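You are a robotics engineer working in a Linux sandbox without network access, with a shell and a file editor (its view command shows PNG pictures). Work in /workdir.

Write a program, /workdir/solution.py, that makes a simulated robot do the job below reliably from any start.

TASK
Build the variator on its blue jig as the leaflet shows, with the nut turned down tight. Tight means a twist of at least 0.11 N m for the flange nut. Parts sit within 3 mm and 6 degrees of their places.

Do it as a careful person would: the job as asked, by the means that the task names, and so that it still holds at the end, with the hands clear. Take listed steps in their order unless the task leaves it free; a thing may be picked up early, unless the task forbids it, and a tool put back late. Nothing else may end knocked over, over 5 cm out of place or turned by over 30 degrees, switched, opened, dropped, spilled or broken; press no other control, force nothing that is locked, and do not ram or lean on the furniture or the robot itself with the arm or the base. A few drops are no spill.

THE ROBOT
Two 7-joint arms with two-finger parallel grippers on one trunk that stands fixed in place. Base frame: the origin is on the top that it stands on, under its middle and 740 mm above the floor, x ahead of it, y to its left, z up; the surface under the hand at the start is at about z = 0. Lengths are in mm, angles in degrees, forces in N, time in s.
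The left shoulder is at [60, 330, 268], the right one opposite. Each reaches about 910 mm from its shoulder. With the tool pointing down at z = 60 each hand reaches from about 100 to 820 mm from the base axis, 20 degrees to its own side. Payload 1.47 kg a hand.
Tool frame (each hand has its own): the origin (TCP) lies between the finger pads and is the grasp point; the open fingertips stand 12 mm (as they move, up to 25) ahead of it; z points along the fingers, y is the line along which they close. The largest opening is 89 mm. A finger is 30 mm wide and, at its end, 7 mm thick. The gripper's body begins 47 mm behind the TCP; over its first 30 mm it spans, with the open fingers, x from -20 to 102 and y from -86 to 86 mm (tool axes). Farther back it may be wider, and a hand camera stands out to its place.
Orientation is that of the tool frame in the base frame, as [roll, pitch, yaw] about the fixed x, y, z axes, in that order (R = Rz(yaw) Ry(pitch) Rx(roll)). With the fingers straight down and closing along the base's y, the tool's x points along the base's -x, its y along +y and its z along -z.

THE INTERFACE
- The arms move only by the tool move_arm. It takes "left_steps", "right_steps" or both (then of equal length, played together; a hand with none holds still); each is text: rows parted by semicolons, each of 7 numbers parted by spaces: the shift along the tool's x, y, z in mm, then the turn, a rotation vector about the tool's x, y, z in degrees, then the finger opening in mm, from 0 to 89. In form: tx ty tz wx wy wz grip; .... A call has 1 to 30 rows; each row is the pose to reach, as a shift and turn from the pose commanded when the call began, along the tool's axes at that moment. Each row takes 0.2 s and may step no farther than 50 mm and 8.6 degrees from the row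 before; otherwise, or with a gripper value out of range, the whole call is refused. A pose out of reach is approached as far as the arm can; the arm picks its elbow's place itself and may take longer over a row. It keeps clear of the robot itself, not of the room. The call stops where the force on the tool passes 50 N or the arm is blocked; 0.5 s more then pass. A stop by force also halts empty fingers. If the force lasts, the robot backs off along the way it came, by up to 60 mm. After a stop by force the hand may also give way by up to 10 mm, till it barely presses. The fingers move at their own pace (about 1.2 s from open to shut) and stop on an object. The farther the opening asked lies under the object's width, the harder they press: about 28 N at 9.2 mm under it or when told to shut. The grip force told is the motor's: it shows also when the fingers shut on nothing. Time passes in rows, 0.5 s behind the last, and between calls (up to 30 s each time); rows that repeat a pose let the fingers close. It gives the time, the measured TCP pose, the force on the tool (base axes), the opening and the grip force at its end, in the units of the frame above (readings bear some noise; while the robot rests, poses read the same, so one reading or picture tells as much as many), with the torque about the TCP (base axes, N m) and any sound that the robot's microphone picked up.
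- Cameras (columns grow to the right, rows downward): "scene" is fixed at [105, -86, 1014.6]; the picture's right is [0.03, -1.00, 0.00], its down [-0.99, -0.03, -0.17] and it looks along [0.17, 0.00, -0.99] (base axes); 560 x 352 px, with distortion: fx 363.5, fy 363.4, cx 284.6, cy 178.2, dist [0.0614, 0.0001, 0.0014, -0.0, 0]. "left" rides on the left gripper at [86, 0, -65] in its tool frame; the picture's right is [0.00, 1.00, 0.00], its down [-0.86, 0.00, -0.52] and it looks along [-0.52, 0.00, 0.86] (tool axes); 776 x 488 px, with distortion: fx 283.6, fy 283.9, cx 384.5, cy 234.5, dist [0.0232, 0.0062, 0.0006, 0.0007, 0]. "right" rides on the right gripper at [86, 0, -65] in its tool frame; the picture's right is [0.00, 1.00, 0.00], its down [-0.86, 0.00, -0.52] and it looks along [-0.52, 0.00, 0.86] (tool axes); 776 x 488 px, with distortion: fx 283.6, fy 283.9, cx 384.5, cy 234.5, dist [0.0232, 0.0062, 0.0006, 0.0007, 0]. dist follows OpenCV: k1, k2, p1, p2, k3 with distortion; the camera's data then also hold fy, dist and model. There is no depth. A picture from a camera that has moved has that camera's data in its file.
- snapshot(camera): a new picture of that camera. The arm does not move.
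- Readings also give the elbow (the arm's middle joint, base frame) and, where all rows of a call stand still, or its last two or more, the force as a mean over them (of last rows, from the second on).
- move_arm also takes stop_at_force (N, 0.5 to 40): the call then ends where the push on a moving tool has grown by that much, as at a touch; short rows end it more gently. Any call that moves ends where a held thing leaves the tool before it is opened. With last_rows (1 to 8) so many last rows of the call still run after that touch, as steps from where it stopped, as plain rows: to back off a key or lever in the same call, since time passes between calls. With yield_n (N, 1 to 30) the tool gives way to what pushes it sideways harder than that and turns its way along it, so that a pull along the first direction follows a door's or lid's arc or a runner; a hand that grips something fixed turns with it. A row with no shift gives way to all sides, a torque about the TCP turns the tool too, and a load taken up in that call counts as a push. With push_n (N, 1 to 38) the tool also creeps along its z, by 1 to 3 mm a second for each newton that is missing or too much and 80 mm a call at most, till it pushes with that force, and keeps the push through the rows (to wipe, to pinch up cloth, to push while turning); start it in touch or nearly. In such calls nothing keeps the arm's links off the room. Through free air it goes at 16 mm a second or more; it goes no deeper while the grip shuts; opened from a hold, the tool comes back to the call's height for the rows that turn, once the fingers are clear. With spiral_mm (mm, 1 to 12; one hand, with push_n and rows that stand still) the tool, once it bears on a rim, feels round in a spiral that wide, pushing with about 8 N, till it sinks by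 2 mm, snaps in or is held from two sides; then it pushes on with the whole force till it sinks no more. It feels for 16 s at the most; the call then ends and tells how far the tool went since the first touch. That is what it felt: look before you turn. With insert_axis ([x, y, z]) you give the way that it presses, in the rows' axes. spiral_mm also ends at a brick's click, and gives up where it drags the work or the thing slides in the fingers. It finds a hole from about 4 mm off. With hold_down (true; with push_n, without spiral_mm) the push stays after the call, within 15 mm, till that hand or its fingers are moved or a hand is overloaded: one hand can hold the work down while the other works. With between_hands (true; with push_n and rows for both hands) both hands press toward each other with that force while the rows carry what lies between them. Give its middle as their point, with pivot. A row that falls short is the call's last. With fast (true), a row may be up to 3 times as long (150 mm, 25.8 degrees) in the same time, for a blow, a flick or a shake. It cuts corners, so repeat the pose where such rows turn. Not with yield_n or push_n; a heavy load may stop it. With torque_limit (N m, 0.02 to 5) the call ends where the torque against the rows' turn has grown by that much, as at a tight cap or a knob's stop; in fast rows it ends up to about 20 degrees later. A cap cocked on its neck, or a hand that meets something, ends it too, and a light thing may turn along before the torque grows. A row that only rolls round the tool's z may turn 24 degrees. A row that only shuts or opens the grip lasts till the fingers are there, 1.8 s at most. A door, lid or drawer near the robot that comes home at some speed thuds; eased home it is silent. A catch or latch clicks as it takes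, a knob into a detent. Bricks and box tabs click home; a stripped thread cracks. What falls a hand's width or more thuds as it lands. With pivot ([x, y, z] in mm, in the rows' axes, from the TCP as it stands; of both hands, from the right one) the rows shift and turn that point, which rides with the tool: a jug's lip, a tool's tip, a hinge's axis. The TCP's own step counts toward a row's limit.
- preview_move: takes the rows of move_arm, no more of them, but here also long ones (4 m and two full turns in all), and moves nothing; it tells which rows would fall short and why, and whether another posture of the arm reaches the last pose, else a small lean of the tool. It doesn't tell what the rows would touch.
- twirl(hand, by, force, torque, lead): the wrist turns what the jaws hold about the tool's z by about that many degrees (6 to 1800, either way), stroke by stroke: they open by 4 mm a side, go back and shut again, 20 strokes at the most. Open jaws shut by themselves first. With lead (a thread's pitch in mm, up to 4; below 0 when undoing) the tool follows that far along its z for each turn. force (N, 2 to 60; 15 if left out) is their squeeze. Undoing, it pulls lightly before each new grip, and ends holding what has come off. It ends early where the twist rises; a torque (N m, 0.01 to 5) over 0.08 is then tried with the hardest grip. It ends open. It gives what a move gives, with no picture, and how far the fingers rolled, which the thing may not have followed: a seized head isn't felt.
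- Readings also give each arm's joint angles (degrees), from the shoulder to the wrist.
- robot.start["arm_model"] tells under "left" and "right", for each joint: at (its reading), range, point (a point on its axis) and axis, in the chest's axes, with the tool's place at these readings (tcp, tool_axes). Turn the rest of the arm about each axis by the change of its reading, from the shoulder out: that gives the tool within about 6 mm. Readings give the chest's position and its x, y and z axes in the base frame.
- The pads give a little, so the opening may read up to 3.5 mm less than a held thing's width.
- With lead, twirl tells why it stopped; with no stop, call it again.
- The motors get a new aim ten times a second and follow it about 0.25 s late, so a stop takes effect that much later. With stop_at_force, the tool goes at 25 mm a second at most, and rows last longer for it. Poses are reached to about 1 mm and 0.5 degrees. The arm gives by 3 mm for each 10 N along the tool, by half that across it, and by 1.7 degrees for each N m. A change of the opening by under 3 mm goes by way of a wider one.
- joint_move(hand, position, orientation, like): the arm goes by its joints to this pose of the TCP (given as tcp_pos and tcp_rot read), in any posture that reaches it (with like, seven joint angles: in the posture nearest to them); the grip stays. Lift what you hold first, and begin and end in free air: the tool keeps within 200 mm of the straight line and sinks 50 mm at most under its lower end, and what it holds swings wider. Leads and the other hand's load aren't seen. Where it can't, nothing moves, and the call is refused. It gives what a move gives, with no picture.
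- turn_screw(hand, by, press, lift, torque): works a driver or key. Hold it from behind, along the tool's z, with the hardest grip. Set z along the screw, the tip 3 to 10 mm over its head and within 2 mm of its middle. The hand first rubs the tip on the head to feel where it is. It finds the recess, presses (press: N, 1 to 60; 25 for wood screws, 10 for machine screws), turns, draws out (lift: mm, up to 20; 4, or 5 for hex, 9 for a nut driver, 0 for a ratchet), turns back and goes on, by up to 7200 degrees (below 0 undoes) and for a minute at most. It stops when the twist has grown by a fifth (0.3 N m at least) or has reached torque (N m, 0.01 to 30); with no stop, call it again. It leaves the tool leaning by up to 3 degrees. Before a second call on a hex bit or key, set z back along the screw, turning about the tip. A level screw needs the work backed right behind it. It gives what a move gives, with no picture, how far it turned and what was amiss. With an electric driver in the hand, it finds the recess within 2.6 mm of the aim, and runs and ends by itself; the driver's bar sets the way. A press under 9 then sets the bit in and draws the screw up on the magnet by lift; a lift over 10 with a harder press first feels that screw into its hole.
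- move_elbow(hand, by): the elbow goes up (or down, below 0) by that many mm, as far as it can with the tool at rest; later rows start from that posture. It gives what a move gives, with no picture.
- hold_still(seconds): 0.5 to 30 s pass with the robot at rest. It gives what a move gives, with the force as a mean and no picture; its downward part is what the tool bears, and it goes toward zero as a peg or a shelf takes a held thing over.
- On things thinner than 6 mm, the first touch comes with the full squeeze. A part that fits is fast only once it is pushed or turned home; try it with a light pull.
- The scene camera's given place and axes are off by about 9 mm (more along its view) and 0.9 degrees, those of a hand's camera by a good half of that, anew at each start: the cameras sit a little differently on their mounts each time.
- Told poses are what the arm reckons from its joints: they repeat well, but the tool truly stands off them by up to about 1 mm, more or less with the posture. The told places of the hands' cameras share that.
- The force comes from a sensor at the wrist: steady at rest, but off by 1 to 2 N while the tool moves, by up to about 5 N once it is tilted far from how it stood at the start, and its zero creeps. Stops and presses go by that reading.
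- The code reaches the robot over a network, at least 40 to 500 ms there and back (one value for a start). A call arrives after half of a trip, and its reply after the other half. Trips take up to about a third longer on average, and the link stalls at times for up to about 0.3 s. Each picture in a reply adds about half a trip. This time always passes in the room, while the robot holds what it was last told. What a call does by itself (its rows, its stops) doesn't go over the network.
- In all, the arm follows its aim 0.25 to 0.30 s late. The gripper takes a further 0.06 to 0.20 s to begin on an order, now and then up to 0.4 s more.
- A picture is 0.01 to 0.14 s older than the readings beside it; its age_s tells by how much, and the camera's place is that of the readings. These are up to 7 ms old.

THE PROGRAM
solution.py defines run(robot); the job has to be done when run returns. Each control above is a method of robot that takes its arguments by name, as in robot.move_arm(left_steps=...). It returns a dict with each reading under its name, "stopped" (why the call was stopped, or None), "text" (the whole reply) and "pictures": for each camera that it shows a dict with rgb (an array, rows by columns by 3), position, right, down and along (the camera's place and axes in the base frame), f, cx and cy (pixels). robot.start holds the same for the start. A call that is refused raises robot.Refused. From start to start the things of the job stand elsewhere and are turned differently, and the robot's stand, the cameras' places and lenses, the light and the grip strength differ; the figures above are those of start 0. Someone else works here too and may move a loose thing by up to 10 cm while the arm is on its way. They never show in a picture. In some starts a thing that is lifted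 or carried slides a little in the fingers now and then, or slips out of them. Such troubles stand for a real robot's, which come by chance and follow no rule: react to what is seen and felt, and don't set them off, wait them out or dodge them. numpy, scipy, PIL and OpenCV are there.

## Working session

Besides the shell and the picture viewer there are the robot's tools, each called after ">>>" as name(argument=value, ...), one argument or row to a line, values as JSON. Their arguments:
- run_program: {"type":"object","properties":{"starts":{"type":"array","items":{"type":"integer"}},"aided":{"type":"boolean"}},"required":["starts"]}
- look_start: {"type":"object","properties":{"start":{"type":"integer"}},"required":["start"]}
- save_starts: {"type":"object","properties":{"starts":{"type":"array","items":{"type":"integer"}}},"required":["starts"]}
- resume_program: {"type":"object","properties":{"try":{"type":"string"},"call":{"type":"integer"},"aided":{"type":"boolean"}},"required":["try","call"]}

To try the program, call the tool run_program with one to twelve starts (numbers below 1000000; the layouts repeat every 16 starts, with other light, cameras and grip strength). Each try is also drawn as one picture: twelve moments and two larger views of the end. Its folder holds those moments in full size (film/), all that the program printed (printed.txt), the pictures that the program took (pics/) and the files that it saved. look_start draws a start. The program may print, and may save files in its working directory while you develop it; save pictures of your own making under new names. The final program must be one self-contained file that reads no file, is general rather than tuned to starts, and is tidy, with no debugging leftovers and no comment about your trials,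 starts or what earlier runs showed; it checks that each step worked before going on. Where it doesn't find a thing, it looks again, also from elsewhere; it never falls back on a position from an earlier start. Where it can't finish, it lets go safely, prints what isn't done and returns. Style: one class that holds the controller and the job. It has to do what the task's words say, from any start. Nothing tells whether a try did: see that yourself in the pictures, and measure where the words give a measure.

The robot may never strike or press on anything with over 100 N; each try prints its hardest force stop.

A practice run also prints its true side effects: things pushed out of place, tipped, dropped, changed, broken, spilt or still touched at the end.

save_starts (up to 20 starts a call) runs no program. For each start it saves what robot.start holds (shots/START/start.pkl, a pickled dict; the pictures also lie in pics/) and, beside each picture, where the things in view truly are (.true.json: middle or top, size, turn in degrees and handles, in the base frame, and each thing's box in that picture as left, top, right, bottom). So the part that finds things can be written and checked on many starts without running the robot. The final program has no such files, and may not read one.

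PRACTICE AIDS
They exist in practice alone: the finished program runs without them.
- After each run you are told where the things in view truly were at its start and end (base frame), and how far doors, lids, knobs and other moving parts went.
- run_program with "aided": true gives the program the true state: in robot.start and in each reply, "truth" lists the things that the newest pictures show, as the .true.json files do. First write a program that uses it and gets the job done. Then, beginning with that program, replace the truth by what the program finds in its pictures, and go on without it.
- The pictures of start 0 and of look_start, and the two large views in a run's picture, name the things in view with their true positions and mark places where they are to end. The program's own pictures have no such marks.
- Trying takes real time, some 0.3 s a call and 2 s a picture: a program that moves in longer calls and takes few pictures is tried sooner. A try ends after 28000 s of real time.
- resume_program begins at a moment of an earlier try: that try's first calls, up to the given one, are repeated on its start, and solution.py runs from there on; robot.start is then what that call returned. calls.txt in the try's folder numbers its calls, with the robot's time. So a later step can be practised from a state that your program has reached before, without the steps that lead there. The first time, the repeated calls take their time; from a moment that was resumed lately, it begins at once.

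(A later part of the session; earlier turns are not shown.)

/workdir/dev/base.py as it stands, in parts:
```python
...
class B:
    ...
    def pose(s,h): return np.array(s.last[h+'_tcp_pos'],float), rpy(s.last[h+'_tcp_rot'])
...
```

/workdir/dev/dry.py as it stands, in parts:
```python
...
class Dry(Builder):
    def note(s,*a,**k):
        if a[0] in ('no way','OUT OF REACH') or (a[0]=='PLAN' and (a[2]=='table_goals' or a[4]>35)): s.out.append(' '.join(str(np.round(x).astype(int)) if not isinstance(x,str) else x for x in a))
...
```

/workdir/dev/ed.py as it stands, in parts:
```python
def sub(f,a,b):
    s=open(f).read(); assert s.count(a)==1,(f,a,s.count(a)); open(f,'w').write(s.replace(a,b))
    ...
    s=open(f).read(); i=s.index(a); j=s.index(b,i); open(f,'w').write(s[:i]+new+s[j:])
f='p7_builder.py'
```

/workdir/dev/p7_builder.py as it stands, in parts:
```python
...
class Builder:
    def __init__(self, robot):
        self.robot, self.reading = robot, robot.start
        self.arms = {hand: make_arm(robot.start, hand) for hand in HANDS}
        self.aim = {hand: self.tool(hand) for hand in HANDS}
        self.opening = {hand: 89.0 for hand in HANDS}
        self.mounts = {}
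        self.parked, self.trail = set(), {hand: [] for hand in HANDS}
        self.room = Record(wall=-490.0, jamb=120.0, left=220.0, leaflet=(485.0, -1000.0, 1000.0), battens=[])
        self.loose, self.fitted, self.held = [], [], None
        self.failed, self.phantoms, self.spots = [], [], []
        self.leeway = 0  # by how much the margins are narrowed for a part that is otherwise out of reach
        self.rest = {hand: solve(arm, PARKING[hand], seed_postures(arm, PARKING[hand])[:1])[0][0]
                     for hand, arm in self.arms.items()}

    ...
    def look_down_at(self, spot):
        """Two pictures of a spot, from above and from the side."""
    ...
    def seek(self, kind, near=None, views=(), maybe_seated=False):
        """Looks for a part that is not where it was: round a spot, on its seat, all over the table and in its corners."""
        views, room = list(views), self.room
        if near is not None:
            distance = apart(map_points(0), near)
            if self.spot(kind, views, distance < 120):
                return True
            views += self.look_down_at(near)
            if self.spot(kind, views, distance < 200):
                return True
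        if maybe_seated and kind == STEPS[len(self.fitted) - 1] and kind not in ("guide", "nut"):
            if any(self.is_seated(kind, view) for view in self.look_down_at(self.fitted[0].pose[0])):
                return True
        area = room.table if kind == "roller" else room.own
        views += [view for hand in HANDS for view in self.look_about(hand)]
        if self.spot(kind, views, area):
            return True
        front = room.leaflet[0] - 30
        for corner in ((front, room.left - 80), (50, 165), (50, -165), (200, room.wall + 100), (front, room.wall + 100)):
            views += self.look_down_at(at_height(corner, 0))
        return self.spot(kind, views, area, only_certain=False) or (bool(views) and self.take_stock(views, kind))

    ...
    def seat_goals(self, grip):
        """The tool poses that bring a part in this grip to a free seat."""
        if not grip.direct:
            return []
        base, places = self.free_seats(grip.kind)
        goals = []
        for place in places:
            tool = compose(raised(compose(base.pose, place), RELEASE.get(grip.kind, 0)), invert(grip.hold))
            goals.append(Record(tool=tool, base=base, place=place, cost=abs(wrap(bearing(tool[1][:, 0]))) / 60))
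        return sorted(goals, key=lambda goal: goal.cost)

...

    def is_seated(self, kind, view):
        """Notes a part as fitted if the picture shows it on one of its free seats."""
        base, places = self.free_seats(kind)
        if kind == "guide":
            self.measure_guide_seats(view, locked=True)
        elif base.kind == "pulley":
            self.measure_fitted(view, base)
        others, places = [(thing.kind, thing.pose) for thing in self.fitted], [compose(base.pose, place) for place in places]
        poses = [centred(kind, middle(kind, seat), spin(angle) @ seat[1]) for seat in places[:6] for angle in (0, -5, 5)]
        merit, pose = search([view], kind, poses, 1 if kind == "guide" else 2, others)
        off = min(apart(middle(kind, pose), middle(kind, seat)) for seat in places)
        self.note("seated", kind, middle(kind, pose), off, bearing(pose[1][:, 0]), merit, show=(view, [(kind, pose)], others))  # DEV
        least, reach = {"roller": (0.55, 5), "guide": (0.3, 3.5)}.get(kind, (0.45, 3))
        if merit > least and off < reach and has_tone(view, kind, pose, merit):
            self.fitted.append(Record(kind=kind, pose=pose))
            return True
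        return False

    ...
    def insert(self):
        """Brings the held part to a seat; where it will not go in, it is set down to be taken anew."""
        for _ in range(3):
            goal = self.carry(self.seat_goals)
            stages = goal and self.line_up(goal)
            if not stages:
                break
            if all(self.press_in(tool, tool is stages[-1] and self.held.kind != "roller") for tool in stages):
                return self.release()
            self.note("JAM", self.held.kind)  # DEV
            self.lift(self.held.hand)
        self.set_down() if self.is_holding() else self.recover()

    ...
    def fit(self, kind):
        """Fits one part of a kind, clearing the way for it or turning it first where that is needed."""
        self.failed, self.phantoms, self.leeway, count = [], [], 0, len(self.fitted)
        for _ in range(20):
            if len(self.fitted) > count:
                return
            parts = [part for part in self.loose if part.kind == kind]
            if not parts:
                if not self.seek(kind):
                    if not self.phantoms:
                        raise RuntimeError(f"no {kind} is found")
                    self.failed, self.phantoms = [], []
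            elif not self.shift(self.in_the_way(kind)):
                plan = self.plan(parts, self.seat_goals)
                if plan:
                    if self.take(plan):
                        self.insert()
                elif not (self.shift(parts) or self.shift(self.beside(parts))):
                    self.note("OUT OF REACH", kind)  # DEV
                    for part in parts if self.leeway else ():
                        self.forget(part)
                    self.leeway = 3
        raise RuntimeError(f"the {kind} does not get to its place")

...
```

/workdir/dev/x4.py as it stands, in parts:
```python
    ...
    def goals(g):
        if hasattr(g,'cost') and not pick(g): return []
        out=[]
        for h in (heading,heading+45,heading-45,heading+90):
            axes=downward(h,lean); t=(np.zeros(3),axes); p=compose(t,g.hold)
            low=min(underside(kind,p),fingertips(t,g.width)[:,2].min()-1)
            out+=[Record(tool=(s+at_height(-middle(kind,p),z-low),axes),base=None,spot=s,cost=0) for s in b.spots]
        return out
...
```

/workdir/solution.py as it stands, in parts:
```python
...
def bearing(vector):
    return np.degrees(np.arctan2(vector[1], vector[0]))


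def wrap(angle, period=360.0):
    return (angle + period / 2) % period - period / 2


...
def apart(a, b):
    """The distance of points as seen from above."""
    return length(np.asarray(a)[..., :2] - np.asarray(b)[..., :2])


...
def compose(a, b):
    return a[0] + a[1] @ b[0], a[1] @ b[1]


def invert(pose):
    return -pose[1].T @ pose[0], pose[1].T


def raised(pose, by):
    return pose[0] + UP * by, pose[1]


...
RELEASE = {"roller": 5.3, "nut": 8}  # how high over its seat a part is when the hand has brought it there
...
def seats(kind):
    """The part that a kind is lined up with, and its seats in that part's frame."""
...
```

```bash
cd /workdir/dev && cat p4_arm.py p5_map.py p6_grips.py dev_tail.py
```

```text
# ---------------------------------------------------------------- the arms

def make_arm(start, hand):
    model = start["arm_model"][hand]
    chest = np.array(start["chest position"], float), np.array(start["chest axes"], float).T
    return Record(at=np.array(model["at"]), limits=np.array(model["range"]).T,
                  points=place_points(chest, np.array(model["point"])), axes=unit(np.array(model["axis"]) @ chest[1].T),
                  tool=compose(chest, (np.array(model["tcp"]), np.array(model["tool_axes"]).T)))


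def forward(arm, postures):
    """For each posture: the tool's place and axes, and the joints' points and axes."""
    steps = turn((arm.axes * (postures - arm.at)[..., None]).reshape(-1, 3)).reshape(-1, 7, 3, 3)
    shift, rotation = np.zeros((len(steps), 3)), np.tile(np.eye(3), (len(steps), 1, 1))
    points, axes = [], []
    for k in range(7):
        points.append(rotation @ arm.points[k] + shift)
        axes.append(rotation @ arm.axes[k])
        rotation = rotation @ steps[:, k]
        shift = points[-1] - rotation @ arm.points[k]
    return rotation @ arm.tool[0] + shift, rotation @ arm.tool[1], np.stack(points, 1), np.stack(axes, 1)


def solve(arm, pose, seeds):
    """Postures near the seeds that reach the pose with the third joint kept, and which of them are valid."""
    postures, moving = np.array(seeds, float), [0, 1, 3, 4, 5, 6]
    for _ in range(30):
        tcp, rotation, points, axes = forward(arm, postures)
        error = np.c_[pose[0] - tcp, 5 * turn_vector(pose[1] @ rotation.transpose(0, 2, 1))]
        if length(error).max() < 0.1:
            break
        columns = np.dstack([np.radians(np.cross(axes, tcp[:, None] - points)), 5 * axes])[:, moving]
        normal = columns @ columns.transpose(0, 2, 1) + 0.01 * np.eye(6)
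        step = np.linalg.solve(normal, columns @ error[..., None])[..., 0]
        postures[:, moving] += step * np.minimum(1, 25 / (abs(step).max(1, keepdims=True) + 1e-9))
    postures = wrap(postures - arm.limits.mean(0)) + arm.limits.mean(0)
    inside = ((postures > arm.limits[0] + 3) & (postures < arm.limits[1] - 3)).all(1)
    return postures, inside & (length(error) < 0.5)


def seed_postures(arm, pose):
    reach = bearing(pose[0] - 230 * pose[1][:, 2] - arm.points[0]) * np.sign(arm.axes[0, 2])
    twist = wrap(bearing(pose[1][:, 1]) - 90 - 180) * np.sign(arm.axes[0, 2])
    return np.array([[reach - 0.8 * swing, 10, swing, 130, roll, 50, wrap(reach - twist)]
                     for swing in (0, 20, -20, 40, -40, 65, -65, 90) for roll in (0, 80, -80)])


def hand_spheres(opening):
    """Spheres (x, y, z, radius) in the tool's frame that fill the gripper and its camera."""
    tip, half = tip_depth(opening), opening / 2
    finger = [(x, half + 3.5, tip - back, 3.5) for x in (-12, -4, 4, 12) for back in (3.5, 11, 19, 27, 35)]
    finger += [(x, half + 8.5, tip - back, 4.5) for x in (-4, 4) for back in (13.5, 22)]
    finger += [(0, half + 10, tip - 36, 11), (0, half + 14, tip - 54, 19), (0, half / 2 + 42, -68, 22)]
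    body = [(0, 0, -72, 25), (0, 28, -72, 25), (44, 0, -72, 24), (84, 7, -69, 23), (55, 0, -100, 32),
            (0, 14, -112, 42), (0, 0, -150, 47)]
    return np.array([(x, side * y, z, r) for x, y, z, r in finger + body for side in (1, -1) if y or side > 0])


def link_spheres(arm, postures):
    """Spheres round the links for each posture: five for the upper arm, then those from the elbow on."""
    _, _, points, axes = forward(arm, postures)
    shoulder, upper, elbow, wrist, flange = (points[:, k] for k in (1, 2, 3, 4, 6))
    axes = axes * np.sign(arm.axes[0, 2])  # the arms are mirror images
    links = ((shoulder, upper, axes[:, 1], ((0, 0, 50), (0, 78, 56), (0.35, 68, 60), (0.7, 10, 56), (1, 0, 56))),
             (elbow, wrist, axes[:, 3], ((0, 0, 56), (0, -66, 58), (0.2, -70, 59), (0.42, -62, 57), (0.45, 0, 54))),
             (wrist, wrist - 150 * axes[:, 4], axes[:, 5], ((0, 5, 48), (0, -68, 48), (0.4, -66, 44), (0.8, -15, 50))),
             (flange, flange - 118 * axes[:, 6], axes[:, 5], ((0.35, 0, 48), (0.7, 0, 48), (1, 0, 46))))
    return np.stack([np.c_[start + along * (end - start) + aside * axis, np.full(len(start), radius)]
                     for start, end, axis, spheres in links for along, aside, radius in spheres], 1)


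def placed_spheres(tool, opening):
    spheres = hand_spheres(opening)
    return np.c_[place_points(tool, spheres[:, :3]), spheres[:, 3]]


# ---------------------------------------------------------------- the table from above
# Maps have a pixel for each mm; rows run along x and columns along y.

MAP_CORNER, MAP_SIZE = np.array([-60, -720]), (760, 1200)
FEET = block((60, 330), 330, 50), block((60, -330), 330, 50), block((0, 0), 110, 50)  # of the arms and the camera post
WORK_WIDTH = 860  # the job's parts lie within this distance of the wall
NUT_ON_SIDE = 104  # its tilt when it lies on its flange's rim and a flat
LEAST_MERIT = {"plain": 0.48, "blue": 0.33, "dark": 0.3}  # the edge score from which a fit counts as a part


def map_points(z, step=1):
    x, y = (MAP_CORNER[k] + np.arange(0, MAP_SIZE[k], step) + (step - 1) / 2 for k in (0, 1))
    return np.stack(np.broadcast_arrays(x[:, None], y, z), -1, dtype=np.float32)


def map_value(image, points):
    cells = np.clip(np.round(points[..., :2] - MAP_CORNER).astype(int), 0, np.array(MAP_SIZE) - 1)
    return image[cells[..., 0], cells[..., 1]]


def vantage(view, points):
    """How well a view shows these points: high from near and from straight above, 0 if hidden."""
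    ray = view.camera[0] - points
    seen = in_sight(view, points)
    for foot in FEET:
        share = np.clip(((foot.centre - points) * ray)[..., :2].sum(-1) / (apart(ray, UP) ** 2 + 1), 0, 1)
        seen &= block_gap(points + ray * share[..., None], foot) > 0
    return seen * unit(ray)[..., 2] ** 6 * (300 / length(ray)) ** 2


def overhead(views, z):
    """The views merged into a map of colours at one height, and the weight behind each pixel."""
    points, total, weights = map_points(z, 5), 0, 1e-6
    for view in views:
        pixels = cv2.resize(project(view, points).astype(np.float32), MAP_SIZE[::-1])
        weight = vantage(view, points).astype(np.float32)
        weight *= cv2.blur(cv2.erode(np.float32(weight > 0), np.ones((3, 3))), (3, 3))
        weight = cv2.resize(weight, MAP_SIZE[::-1])
        total, weights = total + shades_at(view, pixels) * weight[..., None], weights + weight
    return (total + 1e-6) / weights[..., None], weights


def colour_marks(shades):
    """Lightness, blueness and yellowness as against the wood."""
    red, green, blue = np.moveaxis(np.log(shades + 1e-3), -1, 0)
    return (red + green + blue) / 3, blue - red, green - 0.6 * red - 0.4 * blue


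def surroundings(image, size):
    """The median of a map over a window of this size."""
    coarse = cv2.resize(image, None, fx=0.125, fy=0.125, interpolation=cv2.INTER_AREA)
    return cv2.resize(ndimage.median_filter(coarse, size // 8), image.shape[::-1])


def patches(mask, half, tolerance):
    """The poses of a mask's oblong patches of about these half sizes, the nearest first."""
    mask = cv2.morphologyEx(np.uint8(mask), cv2.MORPH_CLOSE, np.ones((5, 5), np.uint8))
    mask = cv2.morphologyEx(mask, cv2.MORPH_OPEN, cv2.getStructuringElement(cv2.MORPH_ELLIPSE, (35, 35)))
    poses = []
    for outline in cv2.findContours(mask.T.copy(), cv2.RETR_EXTERNAL, cv2.CHAIN_APPROX_SIMPLE)[0]:
        centre, sides, angle = cv2.minAreaRect(outline)
        if (abs(np.sort(sides) / 2 - half) < tolerance).all():
            poses.append((at_height(centre + MAP_CORNER, 0), spin(wrap(angle + 90 * (sides[0] > sides[1]), 180))))
    return sorted(poses, key=lambda pose: length(pose[0]))


def blue_plates(views):
    return patches(colour_marks(cv2.GaussianBlur(overhead(views, 8)[0], (0, 0), 2))[1] > 0.35, (45, 60), 16)


def read_room(views, room, jig):
    """The wall at the table's right edge, the leaflet's foot, the batten and how far bare wood reaches."""
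    shades, weights = overhead(views, 0)
    light, blue, yellow = colour_marks(cv2.GaussianBlur(shades, (0, 0), 1.5))
    x, y, _ = np.moveaxis(map_points(0), -1, 0)
    seen = weights > 0.001
    strip = seen & (x > 150) & (x < 450)
    wood = (strip & (blue < 0.15)).sum(0) > np.maximum(0.6 * strip.sum(0), 20)
    wall = y[0, ndimage.binary_opening(wood, np.ones(15)).argmax()]
    paper = seen & (blue > 0.2) & (light > -0.3) & (x > 400) & (y > wall + 20) & (y < 320)
    paper = ndimage.binary_opening(paper, np.ones((5, 150)))
    leaflet = room.leaflet
    if paper.any():
        foot = y[paper & (x < x[paper].min() + 15)]
        leaflet = x[paper].min(), foot.min(), foot.max()
    dark = (yellow - surroundings(yellow, 200) < -0.025) | (light - surroundings(light, 200) < -0.3)
    battens = []
    for centre, axes in patches(dark & seen & (y > wall + 20), (30, 122), 25):
        poses = [(centre, spin(angle) @ axes) for angle in range(-6, 7)]
        merit, pose = search(best_views(views, centre, 3), "batten", poses, 16)
        if merit > 0.3:
            battens.append(Record(kind="batten", pose=pose))
    table = (y > wall + 8) & (x < leaflet[0] + np.where((y < leaflet[1] - 40) | (y > leaflet[2] + 40), 80, -3))
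    table &= np.all([apart(map_points(0), foot.centre) > foot.radius + 18 for foot in FEET], 0)
    bare = ndimage.distance_transform_edt(table & seen & ~dark & (blue < 0.25) & (yellow < 0.08))
    return Record(wall=wall, jamb=jig[0] - 130, left=wall + WORK_WIDTH, leaflet=leaflet, battens=battens, table=table,
                  own=table & (y < wall + WORK_WIDTH), bare=bare)


def ring_pattern(radii):
    """The field of edge directions of rings round one middle."""
    rows, columns = np.mgrid[-50:51, -50:51]
    rings = sum(np.exp(-(np.hypot(rows, columns) - radius) ** 2) / radius for radius in radii)
    doubled = 2 * np.arctan2(rows, columns)
    return np.dstack([rings * np.cos(doubled), rings * np.sin(doubled)])


def outline_patterns(kind):
    """The fields of edge directions of a part's outline from above, for each way in which it may rest."""
    for pose in resting_poses(kind, np.array([50, 50, 0]), tumbled=True):
        outline = cv2.convexHull(np.int32(np.round(place_points(pose, SHAPES[kind].edges[:, :3])[:, 1::-1])))
        filled = cv2.fillConvexPoly(np.zeros((101, 101, 3), np.float32), outline, (0.7, 0.7, 0.7))
        yield edge_field(cv2.GaussianBlur(filled, (0, 0), 1.2))


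def likeness(views, kind, tumbled=False):
    """A map that is high where a part of this kind may be."""
    shape = SHAPES[kind]
    shades, weights = overhead(views, shape.mark[0] if not tumbled else shape.radius)
    light, blue, _ = colour_marks(shades)
    if shape.tone == "blue":
        blue = cv2.GaussianBlur(blue, (0, 0), 2)
        found = cv2.morphologyEx(blue, cv2.MORPH_TOPHAT, np.ones((35, 35), np.uint8)) * (blue > 0.4)
        found = cv2.GaussianBlur(found, (0, 0), 4) - 0.12
    elif shape.tone == "dark":
        found = cv2.GaussianBlur(surroundings(light, 80) - light, (0, 0), 4) - 0.25
    else:
        field = edge_field(np.sqrt(shades * WOOD))
        found = np.full(MAP_SIZE, -1.0)
        for pattern in outline_patterns(kind) if tumbled else [ring_pattern(shape.mark[1:])]:
            pattern = pattern / length(pattern).sum()
            found = np.maximum(found, sum(cv2.filter2D(field[..., k], -1, pattern[..., k]) for k in (0, 1)) - 0.15)
    return found * (weights > 0.01)


def peaks(image, spacing, count):
    """The places of a map's highest peaks over 0."""
    top = cv2.dilate(image, np.ones((spacing, spacing), np.uint8))
    cells = np.argwhere((image == top) & (image > 0))
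    return [at_height(cell + MAP_CORNER, 0) for cell in sorted(cells, key=lambda cell: -image[tuple(cell)])[:count]]


def resting_poses(kind, spot, floors=(0,), tumbled=False):
    """The ways in which a part may rest at a spot."""
    shape = SHAPES[kind]
    stances = [(np.eye(3), shape.height / 2, shape.period)]
    if kind == "roller" or (tumbled and kind == "bush"):
        stances.append((turn(AHEAD * 90), shape.radius, 180))
    if tumbled and kind == "guide":
        stances += [(turn(AHEAD * 90), 6, 360), (turn(LEFT * 90), 6, 180), (turn(LEFT * -90), 6, 180)]
    if tumbled and kind == "nut":
        stances += [(turn(AHEAD * 180), 6.5, 60), (turn(AHEAD * NUT_ON_SIDE), 11, 360)]
    step = 15 if shape.radius < 20 else 4
    return [centred(kind, at_height(spot, floor + rest), spin(angle) @ axes)
            for floor in floors for axes, rest, period in stances for angle in range(0, max(period, 1), step)]


def best_views(views, point, count=2):
    """The views that show a point best, each from another side."""
    ranked = sorted(((vantage(view, point) * in_sight(view, point, 25), view) for view in views), key=lambda v: -v[0])
    chosen = []
    for worth, view in ranked:
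        ray = unit(view.camera[0] - point)
        if worth > 0.1 * ranked[0][0] and all(ray @ unit(other.camera[0] - point) < 0.97 for other in chosen):
            chosen.append(view)
    return chosen[:count]


def floors_at(things, spot):
    """The heights on which a small part may rest at this spot."""
    floors = set()
    for radius in (2, 6):
        columns = at_height(spot, 0) + ring(radius, 0)[:, None, :3] + np.arange(0.5, 80)[:, None] * UP
        filled = [columns[is_inside(kind, place_points(invert(pose), columns))][:, 2] + 0.5
                  for kind, pose in neighbours(things, spot) if kind != "roller"]
        floors.add(np.concatenate(filled + [[0]]).max())
    return floors


def is_shown(view, kind, pose, others):
    """Whether a fair share of a part at this pose would be seen past the other things."""
    return len(visible_edges(view, kind, pose, others)[0]) > max(12, 0.45 * len(visible_edges(view, kind, pose)[0]))


def has_tone(view, kind, pose, merit):
    """Whether a dark or blue part shows its colour inside its outline; edges alone also match the jig or the batten."""
    tone = SHAPES[kind].tone
    share = 0.7 if tone == "dark" else 0.85
    inner = share * place_points(pose, SHAPES[kind].edges[:, :3]) + (1 - share) * middle(kind, pose)
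    shades = shades_at(view, project(view, inner)[None])[0]
    light, blue, _ = colour_marks(np.median(shades, 0))
    toned = {"dark": light < (-0.42 if -0.15 < blue < 0.5 else -1.1),
             "blue": np.percentile(colour_marks(shades)[1], 75) > 0.97 - max(0, merit - 0.55)}
    return tone == "plain" or (toned[tone] and in_sight(view, middle(kind, pose)))


def credit(room, kind, pose):
    """An allowance on the edge score of a bright part that lies on bare wood, which its sides mirror."""
    return 0.14 * (SHAPES[kind].tone == "plain" and abs(pose[1][2, 2]) < 0.9 and map_value(room.bare, pose[0]) > 12)


def is_plausible(views, kind, pose, merit):
    """Whether a fit with this edge score is a part: its tone is right and not too much of it is said to be hidden."""
    least = LEAST_MERIT[SHAPES[kind].tone]
    return (merit > least and score(views, kind, pose)[0] > 0.6 * least
            and any(has_tone(view, kind, pose, merit) for view in views))


def is_certain(part, room):
    """Whether a find is clear enough to end a search. Past the job's side of the table lie other dark and plain things."""
    tone = SHAPES[part.kind].tone
    return part.merit > (0.7 if part.pose[0][1] > room.left and tone != "blue" else LEAST_MERIT[tone] + 0.17)


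def find_parts(views, room, kind, count, known, area=None, tumbled=False):
    """Up to so many parts of a kind besides the known things, on the job's side of the table or in another area."""
    plain = SHAPES[kind].tone == "plain" and not tumbled
    found = likeness(views, kind, tumbled) * (room.own if area is None else room.table & area)

    def vacant(spot):
        return all(apart(spot, middle(thing.kind, thing.pose)) > 8 for thing in known + parts)

    parts, fits = [], []
    spots = (spot for spot in peaks(found, 9, 300) if vacant(spot) and max(floors_at(known, spot)) < (1 if plain else 17))
    for spot in itertools.islice(spots, count + 11):
        nearest, others, floors = best_views(views, at_height(spot, 10)), neighbours(known, spot), floors_at(known, spot)
        if not nearest:
            continue
        merit, pose = search(nearest, kind, resting_poses(kind, spot, floors, tumbled), 3 if plain else 6, others)
        merit += credit(room, kind, pose)
        if is_plausible(nearest, kind, pose, merit):
            fits.append((merit + (0 if plain else 0.5 * map_value(found, spot)), merit, pose))
    for _, merit, pose in sorted(fits, key=first, reverse=True):
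        if vacant(middle(kind, pose)):
            parts.append(Record(kind=kind, pose=pose, merit=merit))
    return parts[:count]


def neighbours(things, point):
    """The things that may hide something at this point."""
    return [(thing.kind, thing.pose) for thing in things if apart(thing.pose[0], point) < SHAPES[thing.kind].radius + 50]


# ---------------------------------------------------------------- grips and seats

STEPS = ("spacer", "bush", "pulley") + ("roller",) * 6 + ("ramp",) + ("guide",) * 3 + ("washer", "nut")
CARRY_HEIGHT = 95  # what the hand carries passes over the jig's shaft

# On an upright part: the width between the fingers, the height of the grip and that of the fingertips.
GRIPS = {"spacer": (34, 5, 1), "bush": (24, 32, 24), "pulley": (34, 20, 15.8), "roller": (18, 8, 2),
         "ramp": (36.8, 16, 10.5), "guide": (12, 15.5, 11.5), "washer": (28, 4, 0.9), "nut": (18.7, 9, 3.5)}

# A roller is held by its end faces at one corner of the fingers, which lean so that they pass between hub and rim.
ROLLER_HOLD = centred("roller", np.array([-10.3, 0, tip_depth(14) + 3]), turn(AHEAD * 90))
ROLLER_LEAN = -25
NUT_TURN = 2200  # by about this much the nut turns on its way down the thread
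RELEASE = {"roller": 5.3, "nut": 8}  # how high over its seat a part is when the hand has brought it there


def tilt_of(kind, axes):
    """By how much a part is tilted from how it stands in the variator."""
    tilt = np.degrees(np.arccos(np.clip(axes[2, 2], -1, 1)))
    return tilt if kind in ("pulley", "ramp", "nut") else abs(wrap(tilt - 90 * (kind == "roller"), 180))


def at_rest(kind, pose):
    """The pose into which a part that is let go nearly the right way up settles on the table."""
    if kind == "roller":
        return centred(kind, at_height(middle(kind, pose), 9), spin(bearing(pose[1][:, 2]) + 90) @ turn(AHEAD * 90))
    return at_height(middle(kind, pose), 0), spin(bearing(pose[1][:, 0]))


def fingertips(tool, width):
    return place_points(tool, np.array([[x, 0, tip_depth(width)] for x in (-15, 15)]))


def underside(kind, pose):
    return min(place_points(pose, SHAPES[kind].edges[:, :3])[:, 2].min(), pose[0][2])


def grips(kind, pose):
    """The ways to take a part. With a direct one it can go straight to its seat; a skew one turns it as it shuts."""
    centre, axis, floor = middle(kind, pose), pose[1][:, 2], underside(kind, pose)
    if kind == "roller" and tilt_of(kind, pose[1]) < 20:
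        for side, lean in itertools.product((90, -90), (-55, -40, -25, -10, 0, 15)):
            axes = downward(bearing(axis) + side, lean)
            tool = centre - axes @ middle(kind, ROLLER_HOLD), axes
            yield Record(kind=kind, tool=tool, hold=ROLLER_HOLD, width=14, direct=True, opening=23,
                         cost=abs(lean - ROLLER_LEAN) / 4)
    upright = abs(axis[2]) > 0.9
    width, band, low = GRIPS[kind]
    point, start, faces = at_height(centre, floor + band), bearing(pose[1][:, 0]), {"guide": 90, "nut": 60}.get(kind, 15)
    if not upright:
        point, low, start, faces = centre, 1.5, bearing(axis), 90 if kind == "roller" else 180
    if kind == "nut" and axis[2] < 0.9:
        point, width, faces = pose[0] + 1.2 * axis, 2 * SHAPES[kind].radius, 15 if upright else 180
    leans = (0, -15, -30, -45) + (() if kind in ("pulley", "ramp") else (10, 20, 30, -60, -70))
    for angle, lean, x in itertools.product(range(0, 360, 15), leans, (0, -9, 9, -12.5, 12.5)):
        skew, slope = wrap(angle, faces), np.radians(lean)
        lowest = floor + (min(low, band - 13) if lean and upright and kind in ("bush", "guide") else low)
        depth = (point[2] - lowest - 15 * abs(np.sin(slope)) + x * np.sin(slope)) / np.cos(slope)
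        least, most = (-2.5, 0) if kind == "guide" and not upright else (-1 if lean < -65 else 1.5, 8)
        if depth > least and abs(skew) < 31:
            axes = downward(start + angle, lean)
            across = 14 if kind == "roller" and not upright and abs(wrap(angle, 180)) > 45 else width
            tool = point - axes @ [x, 0, tip_depth(across) - min(depth, most)], axes
            hold = compose(invert(tool), centred(kind, centre, spin(skew) @ pose[1]))
            direct = lean == x == skew == 0 and tilt_of(kind, pose[1]) < 20 and kind != "roller"
            direct &= kind != "guide" or hold[1][0, 0] > 0.9
            yield Record(kind=kind, tool=tool, hold=hold, width=across, direct=direct,
                         opening=across + (6 if kind == "pulley" else 9) + (not upright) * abs(skew) / 7,
                         cost=abs(lean) / 4 + abs(x) / 3 + abs(skew) / 2 + 2 * max(0, 4 - depth))


def seats(kind):
    """The part that a kind is lined up with, and its seats in that part's frame."""
    if kind == "roller":
        return "pulley", [centred(kind, spin(angle) @ [27, 0, 15], downward(angle + 180, ROLLER_LEAN) @ ROLLER_HOLD[1])
                          for angle in range(30, 360, 60)]
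    if kind == "guide":
        return "pulley", [(spin(angle) @ [37.4, 0, 18], spin(angle)) for angle in range(0, 360, 120)]
    base, z, angles = {"spacer": ("jig", 16, range(0, 360, 15)), "bush": ("jig", 22, range(0, 360, 15)),
                       "pulley": ("jig", 22, (60, 180, 300)), "ramp": ("pulley", 22, (0, 120, 240)),
                       "washer": ("ramp", 21, range(0, 360, 15)), "nut": ("ramp", 25.5, range(0, 360, 15))}[kind]
    return base, [(UP * z, spin(angle)) for angle in angles]


def aloof(tool):
    """The tool drawn back along its fingers' plane if it is close to an arm's column."""
    outward = min((at_height(tool[0] - foot.centre, 0) for foot in FEET[:2]), key=length)
    back = unit(at_height(tool[1][:, 0], 0))
    return tool[0] + back * np.sign(back @ outward) * max(0, 118 - length(outward)), tool[1]


def hovering(tool, ahead=0.0, grip=None):
    """The tool lifted to the carrying height, and moved ahead so that the camera looks down on what it left."""
    low = fingertips(tool, 17)[:, 2].min()
    if grip:
        low = min(low, underside(grip.kind, compose(tool, grip.hold)))
    return aloof((tool[0] + UP * (CARRY_HEIGHT - low) - unit(at_height(tool[1][:, 0], 0)) * ahead, tool[1]))


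def is_alike(a, b):
    return length(a[0] - b[0]) < 15 and length(turn_vector(a[1].T @ b[1])) < 20




# ================= development layer
import pickle, os, traceback, time
np.set_printoptions(suppress=True, precision=2, linewidth=220)
RESUME = None
STOP_AFTER = 99
class Counter:
    def __init__(s, robot, n=0): s.r, s.n, s.start, s.Refused = robot, n, robot.start, robot.Refused
    def __getattr__(s, name):
        f = getattr(s.r, name)
        def g(**k):
            r = f(**k); s.last = r; s.n += 1
            return r
        return g
def _fmt(a):
    if isinstance(a, (float, np.floating)): return '%.2f' % a
    if isinstance(a, np.ndarray): return '[' + ' '.join(('%.2f' if len(a) < 7 else '%.0f') % x for x in a.ravel()) + ']'
    return str(a).replace('\n', ' | ')
def _crop(view, items, others, n=360):
    kind, pose = items[0]; c = middle(kind, pose); half = max(24, SHAPES[kind].radius * 1.35)
    u0, v0 = project(view, c); s = n / 2 / (half * view.focal[0] / max(30, (c - view.camera[0]) @ view.camera[1][:, 2]))
    rgb = (view.tones * np.float32(0.001)) ** 2
    im = cv2.warpAffine(rgb, np.array([[s, 0, n / 2 - s * u0], [0, s, n / 2 - s * v0]]), (n, n), flags=cv2.INTER_CUBIC)
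    im = (np.clip(im / np.percentile(rgb, 99.7), 0, 1) ** 0.7 * 255).astype(np.uint8).copy()
    for kind, pose in items:
        for u, v in project(view, place_points(pose, visible_edges(view, kind, pose, others)[0])).reshape(-1, 2):
            cv2.circle(im, (int((s * (u - u0) + n / 2) * 16), int((s * (v - v0) + n / 2) * 16)), 14, (255, 0, 0), -1, cv2.LINE_AA, 4)
    return im
def note(self, *a, show=None):
    line = '%d %.0fs ' % (self.robot.n, self.reading['t']) + ' '.join(_fmt(x) for x in a)
    with open('log.txt', 'a') as f: f.write(line + '\n')
    if a[0].isupper() and a[0] != 'PLAN': print(line[:160])
    if show:
        im = _crop(*show); cv2.putText(im, '%d %s' % (show[0].n, a[0]), (4, 16), 0, 0.55, (0, 255, 0), 1, cv2.LINE_AA)
        os.makedirs('crops', exist_ok=True); self.shown = getattr(self, 'shown', 0) + 1
        cv2.imwrite('c_%04d_%03d_%s.jpg' % (self.robot.n, self.shown, a[0].replace(' ', '_')), im[:, :, ::-1])
def checkpoint(self):
    state = {k: v for k, v in self.__dict__.items() if k not in ('robot', 'reading')}
    if 'bare' in self.room.__dict__: self.room.bare = self.room.bare.astype(np.float16)
    pickle.dump(state, open('state_%d.pk' % self.robot.n, 'wb'))
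    self.note('checkpoint', len(self.fitted) - 1)
    if len(self.fitted) - 1 >= STOP_AFTER: raise SystemExit
_look = Builder.look
def look(self, hand):
    view = _look(self, hand); view.n = self.robot.n; r = self.robot.last
    pickle.dump(dict(picture={k: (cv2.imencode('.png', v)[1] if k == 'rgb' else v) for k, v in r['pictures'][hand].items()}, hand=hand, tool=view.tool, opening=view.opening, camera=view.camera,
                     truth=r.get('truth'), fitted=self.fitted, loose=self.loose, held=self.held), open('v_%04d.pk' % view.n, 'wb'))
    return view
Builder.note, Builder.checkpoint, Builder.look = note, checkpoint, look
def run(robot):
    b = Builder(Counter(robot)) if not RESUME else Builder.__new__(Builder)
    if RESUME:
        b.__dict__.update(pickle.load(open('/workdir/runs/%s/state_%d.pk' % RESUME[:2], 'rb'))); b.robot = Counter(robot, RESUME[-1]); b.reading = robot.start; Builder.survey = lambda self: None
        b.room.own = b.room.table & (map_points(0)[..., 1] < b.room.left)
        b.leeway = 0; b.__dict__.setdefault('trail', {h: [] for h in HANDS})
        if len(RESUME) > 2: b.aim = {h: b.tool(h) for h in HANDS}; b.opening = {h: b.width(h) for h in HANDS}; b.parked = set()
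    try: EXPERIMENT(b) if 'EXPERIMENT' in globals() else b.build()
    except SystemExit: pass
    except Exception: print(traceback.format_exc()[-700:])
    import resource
    print('fitted', len(b.fitted) - 1, 't', b.reading['t'], 'calls', b.robot.n, 'MB', resource.getrusage(0).ru_maxrss // 1024)
```

```bash
cd /workdir && cp -r dev/p[1-7]_*.py /tmp/ 2>/dev/null; mkdir -p /tmp/dev_bak_036 && cp dev/p[1-7]_*.py dev/dev_tail.py /tmp/dev_bak_036/; for r in 033 034 036; do for d in runs/${r}_*; do echo -n "$(basename $d): "; grep -h "JAM\|LOST\|MISSED\|NOT SEATED\|SPIRAL" $d/log.txt 2>/dev/null | awk '{printf "%s:%s:%s ", $1,$3,$4}'; echo; done; done; df -h /workdir | tail -1; cat dev/dry.py | head -50
```

```text
033_start38: 
033_start39: 
033_start47: 120:MISSED:2.40 
033_start52: 
033_start57: 
033_start58: 57:JAM:spacer 58:LOST:spacer 451:LOST:nut 
033_start59: 
033_start61: 
034_start63: 405:NOT:SEATED 
034_start64: 
034_start65: 362:LOST:ramp 547:LOST:nut 
034_start66: 
034_start67: 
034_start69: 378:JAM:guide 401:JAM:guide 
034_start70: 166:LOST:roller 407:LOST:guide 
034_start71: 
036_start72: 50:LOST:spacer 121:JAM:pulley 122:LOST:pulley 276:MISSED:19.50 
036_start73: 
036_start74: 119:LOST:roller 407:LOST:nut 
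036_start75: 
036_start76: 
036_start77: 
036_start78: 
036_start81: 
/dev/vda        252G   13G   69G  16% /
# kinematic dry run of the whole job
from vw import *
import lib; lib.is_shown=lambda *a:True
class Dry(Builder):
    def note(s,*a,**k):
        if a[0] in ('no way','OUT OF REACH') or (a[0]=='PLAN' and (a[2]=='table_goals' or a[4]>35)): s.out.append(' '.join(str(np.round(x).astype(int)) if not isinstance(x,str) else x for x in a))
    def checkpoint(s): pass
    def setq(s,hand,q):
        tcp,ax,_,_=forward(s.arms[hand],q[None]); s.reading=dict(s.reading); s.reading[hand+'_joint angles']=q
        s.reading[hand+'_tcp_pos']=tcp[0]; s.reading[hand+'_tcp_rot']=Rotation.from_matrix(ax[0]).as_euler('xyz',degrees=True); s.calls+=1
    def swing(s,hand,posture,pose=None):
        s.setq(hand,posture); s.trail[hand].append(posture); s.parked.discard(hand); s.aim[hand]=s.tool(hand); return True
    def move(s,hand,pose=None,opening=None,**k):
        if opening is not None: s.opening[hand]=opening; s.reading[hand+'_grip_width']=max(opening,0)
        if pose:
            q,ok=solve(s.arms[hand],pose,s.joints(hand)[None]); s.setq(hand,q[0]); s.aim[hand]=pose
            g=s.arm_gap(hand,q,max(20,s.opening[hand]),-100,s.joints(HANDS[hand=='right']))[0]
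            if not ok[0] or g<-3: s.out.append('move %s %s ok %d gap %.0f'%(hand,pose[0].round(),ok[0],g))
        return True
    def look(s,hand): return Record(hand=hand)
    def sight(s,*a): return True
    def take_over(s,hand): s.park(HANDS[hand=="right"]); s.move(hand,opening=max(70,s.opening[hand]))
    def is_holding(s): return True
    def tighten(s,hand): return True
    def line_up(s,goal): s.goal=goal; return [goal.tool]
    def seek(s,*a): raise RuntimeError('seek')
    def is_seated(s,kind,view):
        s.fitted.append(Record(kind=kind,pose=compose(s.goal.base.pose,s.goal.place))); return True
    def survey(s):
        r,jig,L=s.census; r.jamb=jig.pose[0][0]-130
        if not s.park('left'): s.park('right')
        for hand in HANDS:
            n=len(s.look_about(hand)); reach=bearing(jig.pose[0]-s.arms[hand].points[0])
            m=sum(s.travel(hand,(at_height(jig.pose[0],135),downward(reach+a))) for a in (60,180,300))
            if n+m<7: s.out.append('%s views %d+%d'%(hand,n,m))
        s.room,s.fitted,s.loose=r,[jig],L
for n in map(int,sys.argv[1:]):
    b=Dry(Record(start=pickle.load(open(f'/workdir/shots/{n}/start.pkl','rb')),Refused=KeyError)); b.out=[]; b.calls=0; b.census=pickle.load(open('census%d.pk'%n,'rb')); t=time.time()
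    print(n,end=' '); b.build(); print('   calls',b.calls,'%.0fs'%(time.time()-t),*b.out,sep='\n      ' if b.out else ' ',flush=True)
```

```bash
cd /workdir/dev && cat ed.py && python - <<'EOF'
from ed import *
F='p7_builder.py'
sub(F,'''        self.failed, self.phantoms, self.spots = [], [], []
''','''        self.failed, self.phantoms, self.jams, self.spots = [], [], [], []
''')
sub(F,'''            tool = compose(raised(compose(base.pose, place), RELEASE.get(grip.kind, 0)), invert(grip.hold))
            goals.append(Record(tool=tool, base=base, place=place, cost=abs(wrap(bearing(tool[1][:, 0]))) / 60))
''','''            seat = compose(base.pose, place)
            tool = compose(raised(seat, RELEASE.get(grip.kind, 0)), invert(grip.hold))
            jams = sum(apart(seat[0], jam) < 12 for jam in self.jams)
            goals.append(Record(tool=tool, base=base, place=place, cost=abs(wrap(bearing(tool[1][:, 0]))) / 60 + 30 * jams))
''')
sub(F,'''            self.note("JAM", self.held.kind)  # DEV
''','''            self.note("JAM", self.held.kind)  # DEV
            self.jams.append(compose(goal.base.pose, goal.place)[0])
''')
sub(F,'''        self.failed, self.phantoms, self.leeway, count = [], [], 0, len(self.fitted)
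        for _ in range(20):
            if len(self.fitted) > count:
                return
            parts''','''        self.failed, self.phantoms, self.jams, self.leeway, count = [], [], [], 0, len(self.fitted)
        for _ in range(20):
            if len(self.fitted) > count:
                return
            if len(self.jams) > 8:
                break
            parts''')
sub(F,'''    def is_seated(self, kind, view):
        """Notes a part as fitted if the picture shows it on one of its free seats."""''','''    def is_seated(self, kind, view, dropped=False):
        """Notes a part as fitted if the picture shows it on one of its free seats; a dropped one has to show clearly."""''')
sub(F,'''        least, reach = {"roller": (0.55, 5), "guide": (0.3, 3.5)}.get(kind, (0.45, 3))
''','''        least, reach = {"roller": (0.58, 5), "guide": (0.3, 3.5)}.get(kind, (0.58, 1.5) if dropped else (0.45, 3))
''')
sub(F,'''            if any(self.is_seated(kind, view) for view in self.look_down_at(self.fitted[0].pose[0])):''','''            if any(self.is_seated(kind, view, True) for view in self.look_down_at(self.fitted[0].pose[0])):''')
EOF
grep -h " seated roller" ../runs/03[346]_*/log.txt | awk '{print $NF}' | sort -n | head -8
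cat > final.sh <<'EOF'
#!/bin/bash
# builds the clean solution.py
cd /workdir/dev; cat p[1-9]_*.py | grep -v '# DEV$' > ../solution.py
python -m py_compile ../solution.py && rm -rf ../__pycache__
grep -n "note(\|checkpoint\|DEV\|print(\|open(" ../solution.py; wc -l ../solution.py; awk 'length>125' ../solution.py | wc -l
python -m pyflakes ../solution.py 2>/dev/null
EOF
chmod +x final.sh; ./final.sh; python dry.py 1 12 | grep -i "stop\|built\|error"
```

```text
def sub(f,a,b):
    s=open(f).read(); assert s.count(a)==1,(f,a,s.count(a)); open(f,'w').write(s.replace(a,b))
def between(f,a,b,new):
    s=open(f).read(); i=s.index(a); j=s.index(b,i); open(f,'w').write(s[:i]+new+s[j:])
f='p7_builder.py'
0.64
0.64
0.65
0.66
0.67
0.68
0.68
0.68
1616:            print("The variator is built and its nut is tight.")
1618:            print(f"Stopped: {error}. Not done: {', '.join(STEPS[len(self.fitted[1:]):])}.")
1626 ../solution.py
1
1 The variator is built and its nut is tight.
12 The variator is built and its nut is tight.
```

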